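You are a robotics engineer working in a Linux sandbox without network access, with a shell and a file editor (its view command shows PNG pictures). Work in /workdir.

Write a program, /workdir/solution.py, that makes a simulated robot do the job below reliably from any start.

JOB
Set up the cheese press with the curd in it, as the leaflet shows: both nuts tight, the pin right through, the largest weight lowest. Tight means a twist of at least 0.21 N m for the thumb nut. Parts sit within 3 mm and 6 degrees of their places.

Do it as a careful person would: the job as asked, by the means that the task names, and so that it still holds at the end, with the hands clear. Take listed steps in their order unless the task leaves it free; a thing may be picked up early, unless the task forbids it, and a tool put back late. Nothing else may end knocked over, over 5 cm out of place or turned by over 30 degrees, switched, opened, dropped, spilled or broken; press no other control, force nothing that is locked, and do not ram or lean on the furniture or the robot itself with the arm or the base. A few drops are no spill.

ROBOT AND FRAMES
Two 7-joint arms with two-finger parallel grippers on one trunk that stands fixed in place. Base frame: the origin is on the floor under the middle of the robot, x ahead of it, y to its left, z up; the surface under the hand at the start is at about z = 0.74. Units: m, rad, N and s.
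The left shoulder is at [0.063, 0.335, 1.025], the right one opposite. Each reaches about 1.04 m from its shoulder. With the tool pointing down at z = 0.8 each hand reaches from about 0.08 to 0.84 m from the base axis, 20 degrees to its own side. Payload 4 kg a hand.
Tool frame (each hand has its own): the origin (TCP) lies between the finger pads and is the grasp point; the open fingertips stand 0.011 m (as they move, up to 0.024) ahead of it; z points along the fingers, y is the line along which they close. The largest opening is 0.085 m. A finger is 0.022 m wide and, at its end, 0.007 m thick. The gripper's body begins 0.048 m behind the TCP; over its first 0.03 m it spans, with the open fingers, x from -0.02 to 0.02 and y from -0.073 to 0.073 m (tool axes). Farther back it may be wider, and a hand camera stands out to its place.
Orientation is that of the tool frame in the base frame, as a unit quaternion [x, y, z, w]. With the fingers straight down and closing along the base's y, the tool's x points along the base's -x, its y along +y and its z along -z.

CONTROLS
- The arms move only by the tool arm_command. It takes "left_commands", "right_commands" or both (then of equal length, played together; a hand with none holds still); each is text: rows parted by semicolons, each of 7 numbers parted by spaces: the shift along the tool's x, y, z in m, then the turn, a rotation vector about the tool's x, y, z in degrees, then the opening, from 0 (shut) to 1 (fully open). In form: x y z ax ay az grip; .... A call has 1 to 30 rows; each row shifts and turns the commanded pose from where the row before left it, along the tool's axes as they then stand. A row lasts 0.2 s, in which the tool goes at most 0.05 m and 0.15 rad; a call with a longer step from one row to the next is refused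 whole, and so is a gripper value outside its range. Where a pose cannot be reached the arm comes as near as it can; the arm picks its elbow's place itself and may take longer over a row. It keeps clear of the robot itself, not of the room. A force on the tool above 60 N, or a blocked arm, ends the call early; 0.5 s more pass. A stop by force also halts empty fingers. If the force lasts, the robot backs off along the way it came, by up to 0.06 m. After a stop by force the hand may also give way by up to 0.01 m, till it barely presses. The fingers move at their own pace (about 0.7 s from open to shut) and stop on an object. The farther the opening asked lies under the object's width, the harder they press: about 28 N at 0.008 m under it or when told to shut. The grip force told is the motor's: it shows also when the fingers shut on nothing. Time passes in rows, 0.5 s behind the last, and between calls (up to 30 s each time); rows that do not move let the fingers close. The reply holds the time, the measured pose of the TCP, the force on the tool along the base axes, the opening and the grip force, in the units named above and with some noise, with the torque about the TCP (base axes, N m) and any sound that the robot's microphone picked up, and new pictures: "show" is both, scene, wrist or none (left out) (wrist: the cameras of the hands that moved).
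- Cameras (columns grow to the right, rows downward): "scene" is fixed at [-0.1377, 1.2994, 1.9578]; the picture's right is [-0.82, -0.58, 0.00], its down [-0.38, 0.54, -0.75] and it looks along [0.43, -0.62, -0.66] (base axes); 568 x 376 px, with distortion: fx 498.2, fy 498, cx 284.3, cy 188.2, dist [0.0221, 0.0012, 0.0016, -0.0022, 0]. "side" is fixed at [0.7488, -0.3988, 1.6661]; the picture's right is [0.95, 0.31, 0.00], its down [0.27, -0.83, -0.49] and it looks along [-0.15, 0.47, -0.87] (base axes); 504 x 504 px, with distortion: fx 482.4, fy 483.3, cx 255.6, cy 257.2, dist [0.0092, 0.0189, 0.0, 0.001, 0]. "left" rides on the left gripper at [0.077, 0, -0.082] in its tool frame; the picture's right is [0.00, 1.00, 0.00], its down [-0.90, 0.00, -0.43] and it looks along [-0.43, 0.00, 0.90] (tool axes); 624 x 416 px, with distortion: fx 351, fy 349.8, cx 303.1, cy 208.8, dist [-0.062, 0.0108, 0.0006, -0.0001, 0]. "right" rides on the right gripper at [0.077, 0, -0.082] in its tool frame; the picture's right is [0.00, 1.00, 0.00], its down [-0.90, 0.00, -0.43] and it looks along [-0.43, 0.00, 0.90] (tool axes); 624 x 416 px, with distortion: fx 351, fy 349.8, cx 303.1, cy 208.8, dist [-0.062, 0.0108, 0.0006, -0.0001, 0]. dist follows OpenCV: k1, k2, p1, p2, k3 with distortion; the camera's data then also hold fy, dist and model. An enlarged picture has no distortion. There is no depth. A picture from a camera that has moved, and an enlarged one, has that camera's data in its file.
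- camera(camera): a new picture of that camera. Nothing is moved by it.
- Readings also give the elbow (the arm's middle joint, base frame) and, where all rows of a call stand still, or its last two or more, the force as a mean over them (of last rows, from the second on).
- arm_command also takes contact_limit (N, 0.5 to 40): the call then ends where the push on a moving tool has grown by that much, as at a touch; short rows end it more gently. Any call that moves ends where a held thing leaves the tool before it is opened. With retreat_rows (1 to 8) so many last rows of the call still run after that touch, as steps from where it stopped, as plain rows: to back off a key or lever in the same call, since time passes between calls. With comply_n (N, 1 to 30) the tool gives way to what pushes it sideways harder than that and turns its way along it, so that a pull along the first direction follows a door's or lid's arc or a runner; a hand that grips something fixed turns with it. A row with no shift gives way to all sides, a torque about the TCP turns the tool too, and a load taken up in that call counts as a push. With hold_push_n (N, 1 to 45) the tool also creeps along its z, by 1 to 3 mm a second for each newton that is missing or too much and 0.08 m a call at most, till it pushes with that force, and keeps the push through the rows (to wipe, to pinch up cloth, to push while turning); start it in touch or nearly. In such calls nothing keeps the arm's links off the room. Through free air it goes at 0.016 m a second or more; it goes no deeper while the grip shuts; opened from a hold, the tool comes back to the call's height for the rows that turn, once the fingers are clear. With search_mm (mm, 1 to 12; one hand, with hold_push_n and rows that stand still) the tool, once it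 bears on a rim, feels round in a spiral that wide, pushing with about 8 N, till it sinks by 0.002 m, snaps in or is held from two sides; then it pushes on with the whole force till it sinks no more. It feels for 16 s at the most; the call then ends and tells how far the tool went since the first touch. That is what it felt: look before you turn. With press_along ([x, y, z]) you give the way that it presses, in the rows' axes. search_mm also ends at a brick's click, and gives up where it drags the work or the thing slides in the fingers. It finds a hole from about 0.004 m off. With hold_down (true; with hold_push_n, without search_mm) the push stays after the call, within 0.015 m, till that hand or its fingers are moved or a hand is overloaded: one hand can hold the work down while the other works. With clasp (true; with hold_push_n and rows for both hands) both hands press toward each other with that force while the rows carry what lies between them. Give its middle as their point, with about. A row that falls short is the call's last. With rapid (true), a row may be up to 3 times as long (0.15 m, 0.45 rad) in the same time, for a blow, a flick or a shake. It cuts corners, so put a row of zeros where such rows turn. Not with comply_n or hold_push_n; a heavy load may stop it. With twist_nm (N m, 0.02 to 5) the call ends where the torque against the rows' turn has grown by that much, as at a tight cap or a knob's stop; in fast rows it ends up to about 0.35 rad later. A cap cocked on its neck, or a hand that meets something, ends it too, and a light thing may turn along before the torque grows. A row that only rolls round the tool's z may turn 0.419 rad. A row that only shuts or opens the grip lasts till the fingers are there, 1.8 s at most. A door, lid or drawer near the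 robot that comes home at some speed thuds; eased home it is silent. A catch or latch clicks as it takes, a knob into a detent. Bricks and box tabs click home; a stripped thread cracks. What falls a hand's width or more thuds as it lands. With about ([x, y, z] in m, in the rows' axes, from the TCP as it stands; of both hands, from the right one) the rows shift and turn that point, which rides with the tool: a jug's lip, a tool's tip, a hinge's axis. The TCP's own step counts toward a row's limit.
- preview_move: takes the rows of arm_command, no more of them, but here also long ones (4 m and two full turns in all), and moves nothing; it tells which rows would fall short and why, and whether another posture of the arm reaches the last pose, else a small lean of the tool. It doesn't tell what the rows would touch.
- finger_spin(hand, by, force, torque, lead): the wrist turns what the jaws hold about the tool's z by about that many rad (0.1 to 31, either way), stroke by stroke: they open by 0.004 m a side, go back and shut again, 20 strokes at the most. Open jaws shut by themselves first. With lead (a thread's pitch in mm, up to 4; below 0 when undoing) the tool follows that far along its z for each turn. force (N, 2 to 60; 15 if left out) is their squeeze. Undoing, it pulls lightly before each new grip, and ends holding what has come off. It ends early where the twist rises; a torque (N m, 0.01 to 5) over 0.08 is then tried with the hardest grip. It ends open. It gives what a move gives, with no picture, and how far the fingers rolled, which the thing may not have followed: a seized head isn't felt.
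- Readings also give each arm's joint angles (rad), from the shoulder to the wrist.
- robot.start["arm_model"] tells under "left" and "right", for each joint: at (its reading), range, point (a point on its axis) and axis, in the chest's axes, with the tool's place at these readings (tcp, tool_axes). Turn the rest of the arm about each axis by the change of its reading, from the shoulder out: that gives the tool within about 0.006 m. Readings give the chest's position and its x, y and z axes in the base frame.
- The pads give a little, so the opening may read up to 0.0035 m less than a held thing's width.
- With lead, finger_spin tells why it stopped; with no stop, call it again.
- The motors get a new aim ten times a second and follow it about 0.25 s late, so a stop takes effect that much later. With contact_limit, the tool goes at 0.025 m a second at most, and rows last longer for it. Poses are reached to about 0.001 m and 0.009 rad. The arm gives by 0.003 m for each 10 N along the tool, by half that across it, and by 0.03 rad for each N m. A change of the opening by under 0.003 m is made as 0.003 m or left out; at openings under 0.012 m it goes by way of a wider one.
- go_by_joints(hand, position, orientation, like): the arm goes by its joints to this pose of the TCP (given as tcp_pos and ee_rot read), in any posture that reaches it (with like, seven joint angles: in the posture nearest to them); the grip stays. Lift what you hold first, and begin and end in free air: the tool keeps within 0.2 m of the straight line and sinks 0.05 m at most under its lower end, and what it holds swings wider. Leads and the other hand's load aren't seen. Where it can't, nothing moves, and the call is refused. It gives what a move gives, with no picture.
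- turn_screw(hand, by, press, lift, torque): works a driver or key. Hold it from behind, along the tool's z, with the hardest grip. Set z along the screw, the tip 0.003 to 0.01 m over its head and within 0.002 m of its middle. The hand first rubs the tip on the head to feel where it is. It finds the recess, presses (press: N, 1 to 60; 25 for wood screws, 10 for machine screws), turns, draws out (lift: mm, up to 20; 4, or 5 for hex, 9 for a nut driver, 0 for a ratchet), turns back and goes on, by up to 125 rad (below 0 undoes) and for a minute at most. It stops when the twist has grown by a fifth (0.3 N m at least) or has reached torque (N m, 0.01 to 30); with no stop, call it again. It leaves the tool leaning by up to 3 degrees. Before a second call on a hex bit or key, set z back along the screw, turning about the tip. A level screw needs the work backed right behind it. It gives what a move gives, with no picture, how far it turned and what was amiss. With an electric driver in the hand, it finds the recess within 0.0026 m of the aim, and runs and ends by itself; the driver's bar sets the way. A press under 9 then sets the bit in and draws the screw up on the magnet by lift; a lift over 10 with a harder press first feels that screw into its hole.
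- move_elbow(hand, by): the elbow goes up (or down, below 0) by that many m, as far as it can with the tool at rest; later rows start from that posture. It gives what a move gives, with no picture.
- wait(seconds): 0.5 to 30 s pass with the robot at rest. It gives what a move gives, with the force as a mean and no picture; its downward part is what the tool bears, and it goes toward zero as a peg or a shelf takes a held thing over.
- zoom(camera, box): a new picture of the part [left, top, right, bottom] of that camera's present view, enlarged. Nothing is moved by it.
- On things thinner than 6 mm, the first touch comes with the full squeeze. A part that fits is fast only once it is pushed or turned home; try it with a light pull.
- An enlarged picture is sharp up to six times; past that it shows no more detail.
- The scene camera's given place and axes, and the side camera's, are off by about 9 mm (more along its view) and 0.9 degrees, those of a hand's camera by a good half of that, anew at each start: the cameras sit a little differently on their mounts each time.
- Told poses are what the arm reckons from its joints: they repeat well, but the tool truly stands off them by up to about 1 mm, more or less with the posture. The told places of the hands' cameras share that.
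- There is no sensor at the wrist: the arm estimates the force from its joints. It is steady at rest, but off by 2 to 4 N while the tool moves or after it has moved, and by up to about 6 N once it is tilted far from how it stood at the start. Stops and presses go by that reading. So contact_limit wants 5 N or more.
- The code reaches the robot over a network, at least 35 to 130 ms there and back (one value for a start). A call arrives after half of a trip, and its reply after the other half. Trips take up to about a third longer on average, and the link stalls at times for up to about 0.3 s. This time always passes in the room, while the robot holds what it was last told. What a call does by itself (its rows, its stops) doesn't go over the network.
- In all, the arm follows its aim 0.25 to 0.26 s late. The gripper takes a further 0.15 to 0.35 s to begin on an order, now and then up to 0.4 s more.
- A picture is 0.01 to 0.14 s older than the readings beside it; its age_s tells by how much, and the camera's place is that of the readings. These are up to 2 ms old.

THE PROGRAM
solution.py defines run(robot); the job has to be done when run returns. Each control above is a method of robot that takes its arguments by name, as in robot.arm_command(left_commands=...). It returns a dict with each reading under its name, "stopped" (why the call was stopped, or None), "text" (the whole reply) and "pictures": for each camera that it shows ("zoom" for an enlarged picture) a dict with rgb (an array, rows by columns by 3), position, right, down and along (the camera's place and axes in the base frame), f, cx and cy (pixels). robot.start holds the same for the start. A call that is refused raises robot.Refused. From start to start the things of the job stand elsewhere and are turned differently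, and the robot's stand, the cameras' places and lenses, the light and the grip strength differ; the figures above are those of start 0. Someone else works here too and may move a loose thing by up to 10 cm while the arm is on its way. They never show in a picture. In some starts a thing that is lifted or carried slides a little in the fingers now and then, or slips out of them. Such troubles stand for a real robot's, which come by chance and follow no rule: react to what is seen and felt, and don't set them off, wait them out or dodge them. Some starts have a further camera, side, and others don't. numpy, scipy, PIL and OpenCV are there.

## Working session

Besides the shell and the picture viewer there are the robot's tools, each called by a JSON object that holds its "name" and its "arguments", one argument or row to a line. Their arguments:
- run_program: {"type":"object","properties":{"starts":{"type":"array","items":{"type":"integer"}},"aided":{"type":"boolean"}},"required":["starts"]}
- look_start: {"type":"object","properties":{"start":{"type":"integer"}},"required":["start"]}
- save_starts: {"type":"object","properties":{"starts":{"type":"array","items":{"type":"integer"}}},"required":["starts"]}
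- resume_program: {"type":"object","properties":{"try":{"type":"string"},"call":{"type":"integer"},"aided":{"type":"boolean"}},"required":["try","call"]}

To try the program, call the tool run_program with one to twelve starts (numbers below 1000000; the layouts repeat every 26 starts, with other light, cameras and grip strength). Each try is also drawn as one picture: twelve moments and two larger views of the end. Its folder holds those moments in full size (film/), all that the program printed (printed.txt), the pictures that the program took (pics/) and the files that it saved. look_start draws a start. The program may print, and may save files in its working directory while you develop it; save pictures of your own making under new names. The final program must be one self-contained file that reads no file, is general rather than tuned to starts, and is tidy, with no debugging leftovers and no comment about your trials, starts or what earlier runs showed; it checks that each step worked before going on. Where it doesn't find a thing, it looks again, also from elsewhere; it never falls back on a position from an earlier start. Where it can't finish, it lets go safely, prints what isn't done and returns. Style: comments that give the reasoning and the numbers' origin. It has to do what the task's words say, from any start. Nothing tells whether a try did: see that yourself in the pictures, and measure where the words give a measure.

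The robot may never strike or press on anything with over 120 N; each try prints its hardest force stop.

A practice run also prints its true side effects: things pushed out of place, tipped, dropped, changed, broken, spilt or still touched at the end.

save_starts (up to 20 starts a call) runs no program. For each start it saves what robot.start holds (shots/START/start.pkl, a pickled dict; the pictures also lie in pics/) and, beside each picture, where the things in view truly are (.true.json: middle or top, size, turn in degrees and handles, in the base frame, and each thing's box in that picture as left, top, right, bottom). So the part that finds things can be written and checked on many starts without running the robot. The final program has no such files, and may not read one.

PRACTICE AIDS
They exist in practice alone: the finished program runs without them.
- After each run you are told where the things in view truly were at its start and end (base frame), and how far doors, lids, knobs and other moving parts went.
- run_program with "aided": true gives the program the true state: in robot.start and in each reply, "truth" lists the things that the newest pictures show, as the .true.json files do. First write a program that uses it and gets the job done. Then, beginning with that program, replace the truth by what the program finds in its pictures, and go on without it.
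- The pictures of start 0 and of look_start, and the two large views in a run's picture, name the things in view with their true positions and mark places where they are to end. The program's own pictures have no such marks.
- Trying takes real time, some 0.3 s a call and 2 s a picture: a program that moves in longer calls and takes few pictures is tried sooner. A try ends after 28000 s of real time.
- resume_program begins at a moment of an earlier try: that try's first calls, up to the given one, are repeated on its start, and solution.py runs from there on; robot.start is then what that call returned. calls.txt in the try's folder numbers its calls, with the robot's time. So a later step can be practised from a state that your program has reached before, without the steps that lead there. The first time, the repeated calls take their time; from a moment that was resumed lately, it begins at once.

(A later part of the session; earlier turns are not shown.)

```bash
cd /workdir; cat src/40_hand.py src/50_plan.py
```

```text
# ---------------------------------------------------------------- hands

OPEN = 85 * MM
UPPER_ARM, FOREARM, WRIST = 0.421, 0.314, 0.31  # from the arm model; WRIST is from the wrist's centre to the TCP
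LONGEST_STRETCH = 0.724  # shoulder to wrist; 11 mm short of the straight arm
LARGEST_BEND = 112 * DEG  # the wrist bends 117 degrees
LARGEST_ROLL = 160 * DEG  # the last joint turns 175 degrees either way

Posture = collections.namedtuple("Posture", "stretch heading lean elbow bend roll")


class Trouble(Exception):
    """A step did not go as it should."""


def fingertip(width):
    """How far the fingertips stand ahead of the TCP: the pads swing on links of 57 mm."""
    return math.sqrt((57.15 * MM) ** 2 - (width / 2 - 4.9 * MM) ** 2) - 32.5 * MM


@functools.lru_cache(maxsize=None)
def hand_shape(opening, margin, whole=True):
    """The hand in its tool frame at an opening in mm, or only what stands before its own camera.

    The margin thickens all but the pads, whose place is known best.
    """
    shape = Shape(5)
    half, tip = opening / 2, fingertip(opening * MM) / MM

    def block(xs, ys, zs):
        shape.box(*((min(span) - margin, max(span) + margin) for span in (xs, ys, zs)))

    # The linkage widens from just behind the pad to its knuckle.
    heel, knuckle = np.array([half + 32, tip - 40]), np.array([63 + opening / 7.5, -58 - opening / 4])
    for side in (-1, 1):
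        shape.box((-11, 11), (side * half, side * (half + 7.5)), (tip - 38, tip))
        shape.box((-8, 8), (side * (half + 7), side * (half + 13.5)), (tip - 38, tip - 5))
        block((-14, 14), (side * (half + margin), side * (half + 22)), (tip - 50, tip - 34))
        for k in range(3):
            z = (heel + (knuckle - heel) * k / 3)[1]
            y = max((heel + (knuckle - heel) * (k + 1) / 3)[0], heel[0])
            block((-19, 19), (side * (half * (2 - k) / 3 + margin), side * y), (-100, z))
    block((-30, 30), (-42, 42), (-100, -48))  # palm
    if whole:
        block((-38, 38), (-38, 38), (-200, -100))  # wrist
        block((-54, -30), (-20, 20), (-122, -83))  # plug
        block((38, 99), (-16, 16), (-124, -80))  # camera on its stalk
        block((34, 77), (-48, 48), (-171, -137))  # bar on the wrist
    return shape


def pad_edges():
    """The edges of the open pads that the hand's own camera sees sharply (mm, tool frame)."""
    shape = Shape(0.5)
    for side in (-1, 1):
        def at(x, y, z):
            return x, side * (42.55 + y), 10 + z

        shape.box((-11, 11), (side * 42.55, side * 49.55), (-27, 7), edges=False)
        for y in (0.98, 6.05):
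            shape.line(at(12.1, y, -36), at(12.1, y, -5))
        shape.line(at(12.1, 1.5, -37.8), at(12.1, 7, -37.8)).line(at(9.5, 1.5, -0.66), at(9.5, 7, -0.66))
        shape.line(at(-11, 0, -35), at(-11, 0, -5)).line(at(-7, -0.13, 0), at(7, -0.13, 0))
    return shape


def pointing(along, heading):
    """Orientation of a tool along a direction: leaned there from straight down with its x at a heading."""
    axis = np.cross(-Z, along)
    lean = spin(axis * math.atan2(np.linalg.norm(axis), -along[2]) / max(np.linalg.norm(axis), 1e-9))
    return lean @ spin(Z * heading) @ np.diag([1.0, -1.0, -1.0])


def camera_pose(picture):
    u, _, vt = np.linalg.svd(np.c_[picture["right"], picture["down"], picture["along"]])
    return frame(picture["position"], u @ vt)


class Hand:
    """One arm with its gripper and its camera."""

    def __init__(self, robot, side):
        self.robot, self.side = robot, side
        self.note(robot.start)
        model = robot.start["arm_model"][side]
        chest = frame(robot.start["chest position"], np.array(robot.start["chest axes"]).T)
        self.shoulder = apply(chest, [*model["point"][0][:2], model["point"][1][2]])
        self.heading_sign = np.sign(model["axis"][0][2])  # the arms are mirror images
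        self.roll_sign = np.sign(np.dot(model["axis"][6], model["tool_axes"][2]))
        outward = np.sign(self.shoulder[1])
        self.home = frame(self.shoulder + (0.38, outward * 0.21, 0.03), pointing(-Z, outward * 0.4))  # out of the way
        self.lens = robot.start["pictures"][side]
        self.picture_size = np.array(self.lens["rgb"].shape[1::-1])
        self.told_mount = inverse(self.pose) @ camera_pose(self.lens)
        self.mount = self.told_mount
        self.opening = min(self.width, OPEN)  # what the fingers were last told
        self.load = None  # shape and pose in the tool frame of what they hold
        self.hold = self.origin = None  # how they took it, and from where

    def note(self, reply):
        def reading(name):
            return np.array(reply[f"{self.side}_{name}"], float)

        self.reply = reply
        self.pose = frame(reading("tcp_pos"), Rotation.from_quat(reading("ee_rot")).as_matrix())
        self.force, self.torque = reading("ft_force"), reading("wrist_torque")
        self.width, self.squeeze = float(reading("gripper_width")), float(reading("grasp_force"))
        self.joints = reading("joint angles")

    def holding(self):
        """Empty fingers reach the opening asked without any force, or press on each other."""
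        return self.squeeze > 0.8 and self.width > MM

    # ------------------------------------------------------------ reach

    def posture(self, pose):
        """What a tool pose asks of this arm with its elbow up.

        heading is that of the wrist from the shoulder and lean that of the upper arm from the vertical.
        The roll is zero with the camera on the side away from the shoulder.
        """
        along = pose[:3, 2]
        reach = pose[:3, 3] - WRIST * along - self.shoulder
        stretch, heading = np.linalg.norm(reach), math.atan2(reach[1], reach[0])
        rise = math.asin(reach[2] / stretch)
        at_shoulder, at_wrist = (math.acos(np.clip((a * a + stretch ** 2 - b * b) / (2 * a * stretch), -1, 1))
                                 for a, b in ((UPPER_ARM, FOREARM), (FOREARM, UPPER_ARM)))
        forearm = spin(Z * heading) @ [math.cos(rise - at_wrist), 0, math.sin(rise - at_wrist)]
        return Posture(stretch, heading, math.pi / 2 - rise - at_shoulder, at_shoulder + at_wrist,
                       math.acos(forearm @ along), yaw_of(pointing(along, heading).T @ pose[:3, :3]))

    def strain(self, pose):
        """What a pose costs this arm; infinite where it is out of reach.

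        With the upper arm upright the first and third joints line up, and the shoulder may flip over.
        """
        stretch, _, lean, _, bend, roll = self.posture(pose)
        if not 0.27 < stretch < LONGEST_STRETCH or lean < 5 * DEG or bend > LARGEST_BEND or abs(roll) > LARGEST_ROLL:
            return math.inf
        excess = [(stretch - 0.69) / 0.02, (20 * DEG - lean) / (10 * DEG), (abs(roll) - 120 * DEG) / (30 * DEG)]
        return float(np.sum(np.maximum(excess, 0) ** 2))

    def between(self, start, goal):
        """The tool's pose at a share of the way; it swings round the side on which the last joint can follow."""
        change = goal[:3, :3] @ start[:3, :3].T
        swing = math.atan2(change[1, 0] - change[0, 1], change[0, 0] + change[1, 1])
        if abs(swing) > 20 * DEG:
            joint = self.roll_sign * self.joints[6]
            before, after = self.posture(start), self.posture(goal)
            roll = before.roll
            if gap(start, self.pose) < 0.3 and abs(roll) > 130 * DEG:
                roll = joint + wrap(roll - joint)
            expected = after.heading - before.heading - (after.roll - roll)
            swing = expected + wrap(swing - expected)
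        rest = turn_of(start[:3, :3].T @ spin(-Z * swing) @ goal[:3, :3])

        def at(share):
            return frame(start[:3, 3] + share * (goal[:3, 3] - start[:3, 3]),
                         spin(Z * swing * share) @ start[:3, :3] @ spin(rest * share))

        return at, abs(swing) + np.linalg.norm(rest)

    # ------------------------------------------------------------ moves

    def play(self, items, start=None, **options):
        """Send a row for each pose or opening; tell why the robot stopped, if it did.

        Rows are steps from the arm's last aim. Reckoned from where the tool truly is, they make up for
        what it fell short; reckoned from the last aim, given as start, they keep a push as it is.
        """
        rows, last = [], self.pose if start is None else start
        for item in items:
            pose, self.opening = (item, self.opening) if np.ndim(item) else (last, item)
            step, last = inverse(last) @ pose, pose
            rows.append(" ".join(f"{v:.6f}" for v in (*step[:3, 3], *turn_of(step) / DEG, self.opening / OPEN)))
        for first in range(0, len(rows), 30):
            self.note(self.robot.arm_command(**{f"{self.side}_commands": "; ".join(rows[first:first + 30])}, **options))
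            if self.load and not self.holding():
                raise Trouble(f"the {self.side} hand lost what it held")
            if self.reply["stopped"]:
                break
        return self.reply["stopped"]

    def move(self, *goals, step=0.04, **options):
        """Go through poses in rows of at most step; a last still row lets the lagging arm catch up."""
        poses = [self.pose]
        for goal in goals:
            at, angle = self.between(poses[-1], goal)
            count = math.ceil(max(gap(poses[-1], goal) / step, angle / 0.14, 1))
            poses += [at((k + 1) / count) for k in range(count)]
        return self.play(poses[1:] + poses[-1:], **options)

    def unwind(self, goal):
        """Go to a pose in free air by the joints, ending with the elbow up and the shoulder untwisted."""
        _, heading, lean, elbow, bend, roll = self.posture(goal)
        like = [self.heading_sign * heading, lean, 0, elbow, 0, bend, self.roll_sign * roll]
        self.note(self.robot.go_by_joints(hand=self.side, position=goal[:3, 3].tolist(), like=[float(v) for v in like],
                                          orientation=Rotation.from_matrix(goal[:3, :3]).as_quat().tolist()))

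    def settle(self, goal, within=0.4 * MM, points=((0, 0, 0),)):
        """Friction leaves the joints up to a millimetre short; asking again for the rest makes that up.

        What counts is how far some points of the tool frame stand off across the tool.
        """
        for _ in range(4):
            if np.linalg.norm((apply(inverse(goal) @ self.pose, points) - points)[:, :2], axis=1).max() < within:
                break
            self.move(goal)

    def grip(self, opening):
        """A row that only moves the fingers lasts until they are there."""
        self.play([min(max(opening, 0), OPEN)])

    # ------------------------------------------------------------ camera

    def fingers(self):
        return hand_shape(round(self.width / MM), 1, False)

    def view(self, picture):
        view = View(picture, self.pose @ self.mount)
        view.screens.append((self.fingers(), self.pose))
        return view

    def pixels(self, tool, points):
        """Where points would show in the plain picture from a tool pose, and their pixels per metre."""
        local = apply(inverse(tool @ self.mount), points)
        scale = self.lens["f"] / np.maximum(local[:, 2:], 0.02)
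        return [self.lens["cx"], self.lens["cy"]] + local[:, :2] * scale, scale

    def picture(self):
        return self.view(self.robot.camera(camera=self.side)["pictures"][self.side])

    def enlarged(self, box):
        return self.robot.zoom(camera=self.side, box=[int(v) for v in box])["pictures"]["zoom"]

    def look(self, points, margin):
        """A picture enlarged on these points and a margin round them."""
        pixels, scale = self.pixels(self.pose, points)
        size = self.picture_size
        low, high = np.clip([(pixels - margin * scale).min(0), (pixels + margin * scale).max(0)], 0, size)
        span = size * max(((high - low) / size).max(), 1 / 6)
        corner = np.clip((low + high - span) / 2, 0, size - span)
        return self.view(self.enlarged([*corner, *(corner + span)]))

    def calibrate(self):
        """The camera sits some millimetres off its told place; the open pads in its picture show how."""
        if self.width < OPEN - MM:
            self.grip(OPEN)
        size = np.tile(self.picture_size, 2)
        boxes = [(0.06, 0.615, 0.445, 1), (0.53, 0.615, 0.915, 1)]
        sights = [(View(self.enlarged(size * box), self.told_mount), pad_edges()) for box in boxes]
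        fit = locate(sights, np.eye(4), Freedom(np.eye(3) * 14 * MM), keep=5)
        fit = refine(sights, fit.pose, Freedom(np.eye(3) * 2 * MM, np.eye(3) * 0.02), (), (8, 6, 4, 3, 2, 2, 1.5, 1, 1))
        self.mount = inverse(fit.pose) @ self.told_mount
        return fit.support > 0.6
# ---------------------------------------------------------------- choosing a grip

TABLE_TOP = (Shape().box((300, 1200), (-750, 750), (-30, 0), edges=False), level(Z * TABLE))
OVER_POSTS = TABLE + 0.15  # a carried part has to clear the studs, which end 5 mm lower
LARGEST_LEAN = 56 * DEG  # beyond this the wrist comes down to the table

Grip = collections.namedtuple("Grip", "hand hold held take put cost")  # held: the part in the tool frame


def pinch(hold, spot, lean, side, floors=()):
    """The tool's pose in the part's frame, as deep as the fingertips may go.

    floors holds further pairs of a direction in the part's frame and how far they may pass the spot that way.
    """
    along = spin(hold.line * lean) @ hold.down
    across = np.cross(hold.line, along)

    def past(aside):
        return min(12 * MM, *((dip - aside * (across @ down) - 11 * MM * abs(across @ down)) / max(along @ down, 0.3)
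                              for down, dip in [(hold.down, hold.dip), *floors]))

    reach = min(abs(across @ hold.down) * 14 * MM, hold.aside)
    aside = max(np.linspace(-reach, reach, 7), key=lambda aside: past(aside) - 0.1 * abs(aside))
    origin = spot + (past(aside) - fingertip(hold.width)) * along + aside * across
    return frame(origin, np.c_[side * across, side * hold.line, along])


def footings(shape, poses):
    """Poses of a part, grouped by what is down for them: that way in its frame, and how far it reaches that way."""
    groups = [poses] if abs(poses[0][2, 2]) > 0.9 else [[pose] for pose in poses]
    return [(group, -group[0][2, :3], (shape.wires @ -group[0][2, :3]).max()) for group in groups]


def alike(name, pose):
    """Poses of a part that cannot be told from this one; for a lying round part, those with y level."""
    if name not in ROUND:
        return [pose]
    if abs(pose[2, 2]) > 0.9:
        return [pose @ level(0, turn) for turn in np.arange(24) * 15 * DEG]
    return [pose @ level(0, math.atan2(-pose[2, 1], -pose[2, 0]) + turn) for turn in (0, math.pi)]


def crowding(tool, opening, others):
    """What it costs to bring the open hand to a pose from above; infinite where it would touch something."""
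    shape = hand_shape(round(opening / MM), 2)
    if clearance(shape, tool, others, 2 * MM) < 1.2 * MM:
        return math.inf
    # Lifted a little, the hand is clear of what lies under it and only its neighbours count.
    return 3 * (1 - clearance(shape, shifted(tool, 8 * MM * Z), others, 7 * MM) / (7 * MM)) ** 2


def best_grip(hands, name, others, start, goals, seated, limit=math.inf):
    """The hand and grip that take a part from where it lies to one of some poses at the least cost."""
    part, shape = PARTS[name], SHAPES[name]
    ways = [(hold, *way) for hold in part.holds[:1 if seated else None]
            for way in itertools.product(enumerate(hold.spots), hold.leans, hold.sides)]
    options = []
    for feet, (hold, (rank, spot), lean, side) in itertools.product(
            itertools.product(footings(shape, alike(name, start)), footings(shape, goals)), ways):
        if min(down @ spin(hold.line * lean) @ hold.down for _, down, _ in feet) < math.cos(LARGEST_LEAN):
            continue
        # The fingertips stay 2.3 mm over what the part stands on, both before and after.
        tool = pinch(hold, spot, lean, side, [(down, reach - spot @ down - 2.3 * MM) for _, down, reach in feet])
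        handicap = 0.4 * rank + part.holds.index(hold)
        for hand in hands:
            ends = [[(pose, *effort(hand, pose @ tool, way_out(part, pose, onto_seat))) for pose in poses]
                    for (poses, _, _), onto_seat in zip(feet, (False, seated))]
            takes, puts = ([end for end in side if end[1] < math.inf] for side in ends)
            for (take, take_cost, take_roll), (put, put_cost, put_roll) in itertools.product(takes, puts):
                cost = take_cost + put_cost + handicap + 0.25 * (take_roll - put_roll) ** 2
                options.append((cost, hand, hold, tool, take, put))

    known = {}

    def crowded(pose, hold, tool, back=0 * Z):
        key = (id(pose), id(tool), back.any())
        if key not in known:
            known[key] = crowding(shifted(pose @ tool, back), hold.opening, [*others, (shape, shifted(pose, back))])
        return known[key]

    best = Grip(None, None, None, None, None, limit)
    for cost, hand, hold, tool, take, put in sorted(options, key=lambda option: option[0]):
        if cost >= best.cost:
            break
        cost += crowded(take, hold, tool)
        if cost < best.cost:
            cost += crowded(put, hold, tool, -put[:3, :3] @ part.way * part.early * seated)
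        if cost < best.cost:
            best = Grip(hand, hold, inverse(tool), take, put, cost)
    return best


def way_out(part, pose, seated):
    """The shift from a part's place to the farthest point of its way there."""
    if not seated:
        return 0.07 * Z
    back = -pose[:3, :3] @ part.way * (part.depth + 0.01)
    return back + Z * max(OVER_POSTS - pose[2, 3] - back[2], 0.015)


def effort(hand, tool, rise):
    """What a tool pose and the way to it cost an arm, and the roll that it asks."""
    if tool[2, 2] > -math.cos(LARGEST_LEAN):
        return math.inf, 0
    # With the camera on the upper side it looks down on the work and stays clear of the table.
    lean = math.acos(min(1.0, -tool[2, 2])) * (1 if tool[2, 0] > -0.01 else 1.4)
    cost = (lean / (20 * DEG)) ** 2 + max(hand.strain(tool), hand.strain(shifted(tool, rise)))
    return cost, hand.posture(tool).roll
```

```bash
cd /workdir; cat src/60_bench.py src/65_nuts.py
```

```text
# ---------------------------------------------------------------- the bench

AREA = ((0.28, -0.7), (1.15, 0.75))  # what of the table the arms can reach or come near
# Large things are sought first, since their edges would mislead the search for small ones.
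SOUGHT = ["base", "leaflet", "rail", "arm", "dish", "mould", "saucer", "curd", "follower", "holder", "large weight",
          "middle weight", "plunger", "first nut", "second nut", "small weight", "pin"]
OBSTACLES = {"leaflet", "holder", "saucer"}


def resting(name, turn=None, floor=TABLE):
    """The pose of a thing that lies turned on a level floor."""
    pose = frame(turn=turn)
    return shifted(pose, Z * (floor - apply(pose, SHAPES[name].wires)[:, 2].min()))


def lying(slope=0):
    """The turn that lays a round thing on its side, with its z rising by a slope in degrees."""
    return spin(Y * (90 - slope) * DEG)


# How else than upright a part may come to rest after a fall. The pin never stands.
TUMBLES = {
    "dish": [lying(-90)],
    "mould": [lying()],
    "curd": [lying()],
    "follower": [lying(), lying(-45), lying(-90)],
    "rail": [spin(X * roll * DEG) for roll in (-90, 90)],
    "first nut": [lying(), lying(-90)],
    "second nut": [lying(), lying(-90)],
    "plunger": [lying(7), lying(-90)],
    "arm": [spin(X * roll * DEG) @ spin(Z * math.copysign(2.5, roll) * DEG) for roll in (-106, 106)],
    "pin": [lying(slope) for slope in (10, 20, -12)],
}


def usual_rest(name):
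    """How a thing lies when it is laid out."""
    if name == "leaflet":
        return frame(Z * (TABLE + 11 * MM), spin(-Y * 55 * DEG))
    return resting(name, lying() if name == "pin" else None, TABLE + 5 * MM * (name == "curd"))  # on its saucer


def upright(pose):
    return abs(pose[2, 2]) > 0.995


def sliding(name, pose, shift, turn):
    """The freedom of a thing that stands on something level; one that lies or leans may also rise and dip."""
    shifts, turns = [X * shift, Y * shift], [] if name in ROUND and upright(pose) else [Z * turn]
    if name in PARTS and not upright(pose):
        shifts.append(Z * 3 * MM)
        turns.append(unit(np.cross(Z, pose[:3, 2])) * 6 * DEG)
    return Freedom(shifts, turns, SHAPES[name].middle)


class Bench:
    """The hands and what they know of the things on the table."""

    def __init__(self, robot):
        self.robot, self.hands = robot, [Hand(robot, side) for side in ("left", "right")]
        self.poses = {}  # of all things that are not in a hand
        self.places = {}  # where those were last that are lost
        self.press = ["base"]  # what is put together so far and moves as one
        self.offsets = itertools.cycle([0 * X, 0.06 * (X + Y), 0.06 * (X - Y)])

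    def others(self, *but):
        return [(SHAPES[name], pose) for name, pose in self.poses.items() if name not in but]

    # ------------------------------------------------------------ getting about

    def room(self, hand, tool, enough, floor=0.0):
        """How near the hand and its load would come to anything, or to a floor above the table."""
        others = [(TABLE_TOP[0], shifted(TABLE_TOP[1], floor * Z)), *self.others()]
        least = clearance(hand_shape(round(hand.width / MM), 0), tool, others, enough)
        return min(least, clearance(hand.load[0], tool @ hand.load[1], others, enough)) if hand.load else least

    def travel(self, hand, goal):
        """Go to a pose straight up, across and straight down, no higher than it takes to pass everything."""
        margin = 18 * MM
        at, angle = hand.between(hand.pose, goal)
        count = math.ceil(max(gap(hand.pose, goal) / (0.028 if hand.load else 0.035), angle / 0.13, 1))
        poses = [at(k / count) for k in range(count + 1)]
        heights = np.array([pose[2, 3] for pose in poses])
        if hand.load:  # it is carried low, so that it cannot fall far
            heights[:] = heights.min()
        for k, pose in enumerate(poses):
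            # What the empty hand is going for may have been moved, so it stays over the tallest loose thing.
            floor = 60 * MM * (not hand.load and min(gap(pose, hand.pose), gap(pose, goal)) > 0.08)
            while (room := self.room(hand, shifted(pose, Z * (heights[k] - pose[2, 3])), margin, floor)) < margin:
                heights[k] += max(margin - room, 8 * MM)
        heights = ndimage.maximum_filter1d(heights, 3)
        heights = np.minimum(np.maximum.accumulate(heights), np.maximum.accumulate(heights[::-1])[::-1])  # no dips
        stopped = hand.move(*(shifted(pose, Z * (height - pose[2, 3])) for pose, height in zip(poses, heights)), goal,
                            step=0.048)
        trace("joints", "", hand, goal)
        if stopped or gap(hand.pose, goal) > 6 * MM:
            raise Trouble(f"the {hand.side} hand did not get through: {stopped or 'it fell short'}")

    def park(self, hand):
        if gap(hand.pose, hand.home) > 0.02:
            self.travel(hand, hand.home)

    def use(self, hand):
        """One arm works at a time."""
        for other in self.hands:
            if other is not hand:
                self.park(other)

    def vantage(self, hand, tool, marks):
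        """A pose, turned like a tool pose, from which the camera sees most of some points close up."""
        best, best_score = None, -math.inf
        for distance, pitch, side in itertools.product((0.165, 0.2, 0.25, 0.3), (19, 10, 28), (0, -14, 14)):
            ray = unit([-math.tan(pitch * DEG), math.tan(side * DEG), 1])
            pose = frame(marks.mean(0) - tool[:3, :3] @ (hand.mount[:3, 3] + distance * ray), tool[:3, :3])
            handicap = distance + abs(pitch - 19) / 300 + abs(side) / 300
            if 1 - handicap < best_score or hand.strain(pose) == math.inf:
                continue
            screens = [*self.others(), (hand.fingers(), pose), *([(hand.load[0], pose @ hand.load[1])] if hand.load else [])]
            pixels = hand.pixels(pose, marks)[0]
            seen = in_sight(apply(pose, hand.mount[:3, 3]), marks + 3 * MM * Z, screens, MM)
            score = np.mean(seen & ((pixels > 20) & (pixels < hand.picture_size - 20)).all(1)) - handicap
            if score > best_score and self.room(hand, pose, 20 * MM) >= 20 * MM:
                best, best_score = pose, score
        if best is None:
            raise Trouble(f"the {hand.side} camera has no place to look from")
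        return best

    # ------------------------------------------------------------ finding things

    def overhead(self, hand, place, height, aim=0.0):
        """Bring the camera over a place, as nearly as is easy for the arm; aim raises the place in the picture."""
        def tool(pitch, rise):
            camera = frame(place + rise * np.array([math.tan(pitch), 0, 1]), spin(Y * (pitch + aim)) @ np.c_[-Y, -X, -Z])
            return camera @ inverse(hand.mount)

        self.use(hand)
        options = itertools.product(np.arange(-45, 26, 5) * DEG, height + np.arange(8) * 0.03)
        for option in sorted(options, key=lambda option: hand.strain(tool(*option)) + abs(option[0]) + 5 * option[1]):
            if hand.strain(tool(*option)) < math.inf and self.room(hand, tool(*option), 25 * MM) >= 25 * MM:
                return self.travel(hand, tool(*option))
        raise Trouble(f"the {hand.side} camera cannot get over the table there")

    def sweep(self):
        """Eight pictures from 0.44 m up cover the table so that each place shows in several.

        Each sweep stands a little to the side of the last, to see behind things.
        """
        views, offset = [], next(self.offsets)
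        for hand in self.hands:
            side = np.sign(hand.shoulder[1])
            for x, y in ((0.47, 0.43), (0.73, 0.43), (0.73, 0.14), (0.47, 0.14)):
                self.overhead(hand, np.array([x, side * y + 0.03, TABLE]) + offset, 0.44)
                views.append(hand.picture())
        return views

    def around(self, place, height, reach):
        """Three pictures of a place from different sides, far enough apart to tell heights."""
        hand = min(self.hands, key=lambda hand: np.linalg.norm(hand.shoulder[:2] - place[:2]))
        views = []
        for x, y in ((0, -1), (-1, 0), (0, 1)):
            self.overhead(hand, place + np.array([x, y, 0]) * height / 3.5, height, (10 + 14 * x) * DEG)
            views.append(hand.look(place[None], reach))
        return views

    def rests(self, name, place=None):
        """The ways in which a part may be lying; near the base it may have fallen onto its board."""
        floors = [TABLE, *{"curd": [TABLE + 5 * MM], "pin": [TABLE + 12.5 * MM]}.get(name, [])]  # saucer and cradle
        if place is not None and SHAPES["base"].distance(apply(inverse(self.poses["base"]), place[None]))[0] < 0.1:
            floors.append(TABLE + 20 * MM)
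        turns = [usual_rest(name)[:3, :3], *TUMBLES.get(name, [])]
        return [resting(name, turn, floor) for floor in floors for turn in turns]

    def find(self, name, views, rests, place=None, reach=0.0, tries=10):
        """The best fit of a thing to the pictures among some ways of lying, near a place if one is given."""
        shape, known = SHAPES[name], self.others(name)
        beside = self.others(name, "saucer", "curd" if name == "saucer" else name)
        edges = [(view, *unexplained(view, known)) for view in views]
        area = np.array(AREA if place is None else (place[:2] - reach, place[:2] + reach))
        if name == "pin" and (head := red_spot(views)) is not None:
            area = np.array((head[:2] - 0.04, head[:2] + 0.04))
        if name == "leaflet":  # it stands behind the base
            area[0, 0] = self.poses["base"][0, 3] + 0.1
        fits = []
        for rest in rests:
            for guess in votes(edges, shape, rest, area, name in ROUND and upright(rest), tries):
                pose = locate([(view, shape) for view in views], guess, sliding(name, guess, 8 * MM, 3 * DEG), known, 2).pose
                if clearance(shape, pose, beside, MM) > -4 * MM:
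                    fits.append(rate(views, shape, pose, known))
        return best_of(fits)

    def survey(self):
        """Find everything. What is plain to see comes first; once known, it no longer misleads the search."""
        views = self.sweep()
        for enough, tries in ((0.6, 5), (0.5, 10), (0.35, 25)):
            if enough < 0.6 and "base" not in self.poses:
                views += self.sweep()
            for name in SOUGHT:
                if name not in self.poses and (name != "leaflet" or "base" in self.poses):
                    fit = self.find(name, views, [usual_rest(name)], tries=tries)
                    trace("survey", name, fit)
                    if fit.support > enough:
                        self.poses[name] = fit.pose
        if "base" not in self.poses:
            raise Trouble("the base is nowhere to be seen")
        # Whatever lies between the things is sure to be table.
        self.table = Delaunay(np.vstack([apply(pose, shape.wires)[:, :2] for shape, pose in self.others()]))

    def close_up(self, name, rough):
        """See from close by just how a part lies: flat, or askew on something else. Tell whether it is there."""
        shape, known = SHAPES[name], self.others(name)
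        place, size = apply(rough, shape.middle), shape.half.max()
        views = self.around(place, 0.17 + size, 0.04 + size)
        flat = self.find(name, views, self.rests(name, place), place, 0.04, 3)
        askew = Fit(None, 0.0, 0)
        for pose in [rough] if flat.pose is None else [rough, flat.pose]:
            turns = pose[:3, :2 if name in ROUND else 3].T * 15 * DEG
            free = Freedom([X * 6 * MM, Y * 6 * MM, Z * 10 * MM], turns, shape.middle)
            pose = locate([(view, shape) for view in views], pose, free, known).pose
            askew = best_of([askew, rate(views, shape, pose, known)])
        fit = askew if askew.support > flat.support + 0.06 else flat
        trace("survey", name, flat)
        trace("survey", name, askew)
        for view in views:
            trace("measure", name, fit, rough, view, known)
        if fit.support > 0.42:
            self.poses[name] = fit.pose
        return fit.support > 0.42

    def seek(self, name, place=None):
        """Find a part anew: round a place if there is one, else on the whole table."""
        shape, seat = SHAPES[name], self.seat(name)
        for near in (place, None)[place is None:]:
            with contextlib.suppress(Trouble):
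                views = self.sweep() if near is None else self.around(np.array([*near[:2], TABLE]), 0.34, 0.17)
                fit = best_of([self.find(name, views, self.rests(name, seat[:3, 3] if near is None else near), near, 0.17, 6),
                               rate(views, shape, seat, self.others(name))])
                trace("survey", name, fit)
                if fit.support > 0.25 and self.close_up(name, fit.pose):
                    return
        raise Trouble(f"the {name} is nowhere to be seen")

    def seat(self, name):
        return self.poses[PARTS[name].on] @ PARTS[name].seat

    def refit(self, name, views, shift, turn=5 * DEG, extra=()):
        """A thing's pose as close pictures show it near where it should be, or None."""
        pose = self.poses[name]
        fit = locate([(view, SHAPES[name]) for view in views], pose, sliding(name, pose, shift, turn),
                     [*self.others(name), *extra])
        trace("measure", name, fit, pose, views[-1], [*self.others(name), *extra])
        return fit.pose if fit.support > 0.45 and fit.seen >= 25 else None

    def measure(self, name, *arguments):
        """Correct a thing's pose by close pictures."""
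        pose = self.refit(name, *arguments)
        if pose is None:
            raise Trouble(f"the {name} is not where it was")
        self.put(name, pose)

    def put(self, name, pose):
        """Note where a thing is; the parts of the press move together."""
        if name in self.press:
            change = pose @ inverse(self.poses[name])
            self.poses.update({other: change @ self.poses[other] for other in self.press})
        self.poses[name] = pose
# ---------------------------------------------------------------- the nuts

PITCH = 1.25 * MM
TIGHT = 0.25  # N m; the 0.21 asked for with a margin
THREAD = 7 * MM  # a nut slips over its stud until it is this far over the rail


def strokes(bench, name):
    """The hand, its pose in the nut's frame and the span of turns in which it can work the nut best."""
    hold, seat = PARTS[name].holds[0], bench.seat(name)
    others, step = [TABLE_TOP, *bench.others(name)], 7.5 * DEG
    options = []
    for lean in hold.leans:
        tool = pinch(hold, hold.spots[0], lean, 1)
        poses = [seat @ level(0, k * step) @ tool for k in range(48)]
        crowded = np.array([crowding(pose, hold.opening, others) for pose in poses])
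        for hand in bench.hands:
            costs = np.tile(crowded + [effort(hand, pose, 0.04 * Z)[0] for pose in poses], 2)
            for first, count in itertools.product(range(48), range(4, 25)):
                # Short strokes take longer, and so does bringing the other hand.
                cost = costs[first:first + count + 1].max() + 32 / count + bool(lean) + (gap(hand.pose, seat) > 0.1)
                options.append((cost, hand, tool, first * step, count * step))
    cost, *best = min(options, key=lambda option: option[0])
    if cost == math.inf:
        raise Trouble(f"neither hand can turn the {name}")
    return best


def screw_down(bench, name):
    """Turn a nut down in strokes until the pads are forced over its corners.

    That takes about 0.013 N m for each newton of the grip, which has 20 N at least.
    """
    hand, tool, low, span = strokes(bench, name)
    hold, seat = PARTS[name].holds[0], bench.seat(name)
    trace("text", name, hand.side, 'lean %.0f span %.0f' % (math.acos(-tool[2, 2]) / DEG, span / DEG))
    # A row that only rolls the tool may turn three times as far as any other.
    stride = 0.41 if tool[2, 2] < -0.9999 else 0.14
    # A light push makes the thread catch. The firm one, about 10 N, keeps the loose base from turning along.
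    shut, light, firm = hold.width - 12 * MM, 2.4 * MM, 8 * MM

    def at(turn, down=0.0):
        return shifted(seat, -down * Z) @ level(0, low + span - turn) @ tool

    def arc(start, end, down=0.0):
        return [at(turn, down) for turn in np.linspace(start, end, math.ceil(abs(end - start) / stride) + 1)[1:]]

    def play(start, *items):
        if hand.play([*items, items[-1]], start):
            raise Trouble(f"turning the {name} was stopped: {hand.reply['stopped']}")

    bench.use(hand)
    hand.hold = hold
    hand.grip(hold.opening)
    bench.travel(hand, at(0, -25 * MM))
    hand.move(at(0), step=8 * MM)
    for _ in range(int((bench.poses[name][2, 3] - seat[2, 3] - 0.3 * MM) / PITCH * 2 * math.pi / span)):
        play(None, at(0), shut, at(0, light), *arc(0, span, light), hold.opening, at(span), *arc(span, 0))
    bench.poses[name] = seat
    # The head has eight flats, so the jaws widen by 2 mm every 45 degrees once it stands fast.
    turns = np.linspace(0, span, round(span / (12 * DEG)) + 1)
    slips, twists, tight = 0, [], False
    for _ in range(int(8 * math.pi / span)):
        play(None, at(0), shut, at(0, firm))
        if abs(hand.width - hold.width) > 4 * MM:
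            raise Trouble(f"the {name} is not on its stud")
        widths, o = [hand.width], []
        for before, turn in zip(turns, turns[1:]):
            play(at(before, firm), *arc(before, turn, firm))
            o.append(f'{hand.torque[2]:.2f}/{hand.width / MM:.1f}/{hand.force[2]:.0f}')
            twists.append(hand.torque[2])
            widths.append(hand.width)
            if hand.width - min(widths) > 1.1 * MM:
                slips, widths = slips + 1, [hand.width]
            # The torque reading has an offset and scatters by 0.05 N m; the low readings tell the offset.
            twist = np.mean(sorted(twists)[-2:]) - np.percentile(twists, 30)
            tight = slips >= 3 and twist > TIGHT
            if tight:
                break
        trace("text", name, *o, f'sq {hand.squeeze:.0f} twist {twist:.2f} slips {slips}')
        play(at(turn, firm), at(turn, light), hold.opening, at(turn))
        if tight:
            return hand
        play(at(turn), *arc(turn, 0))
    raise Trouble(f"the {name} does not get tight")
```

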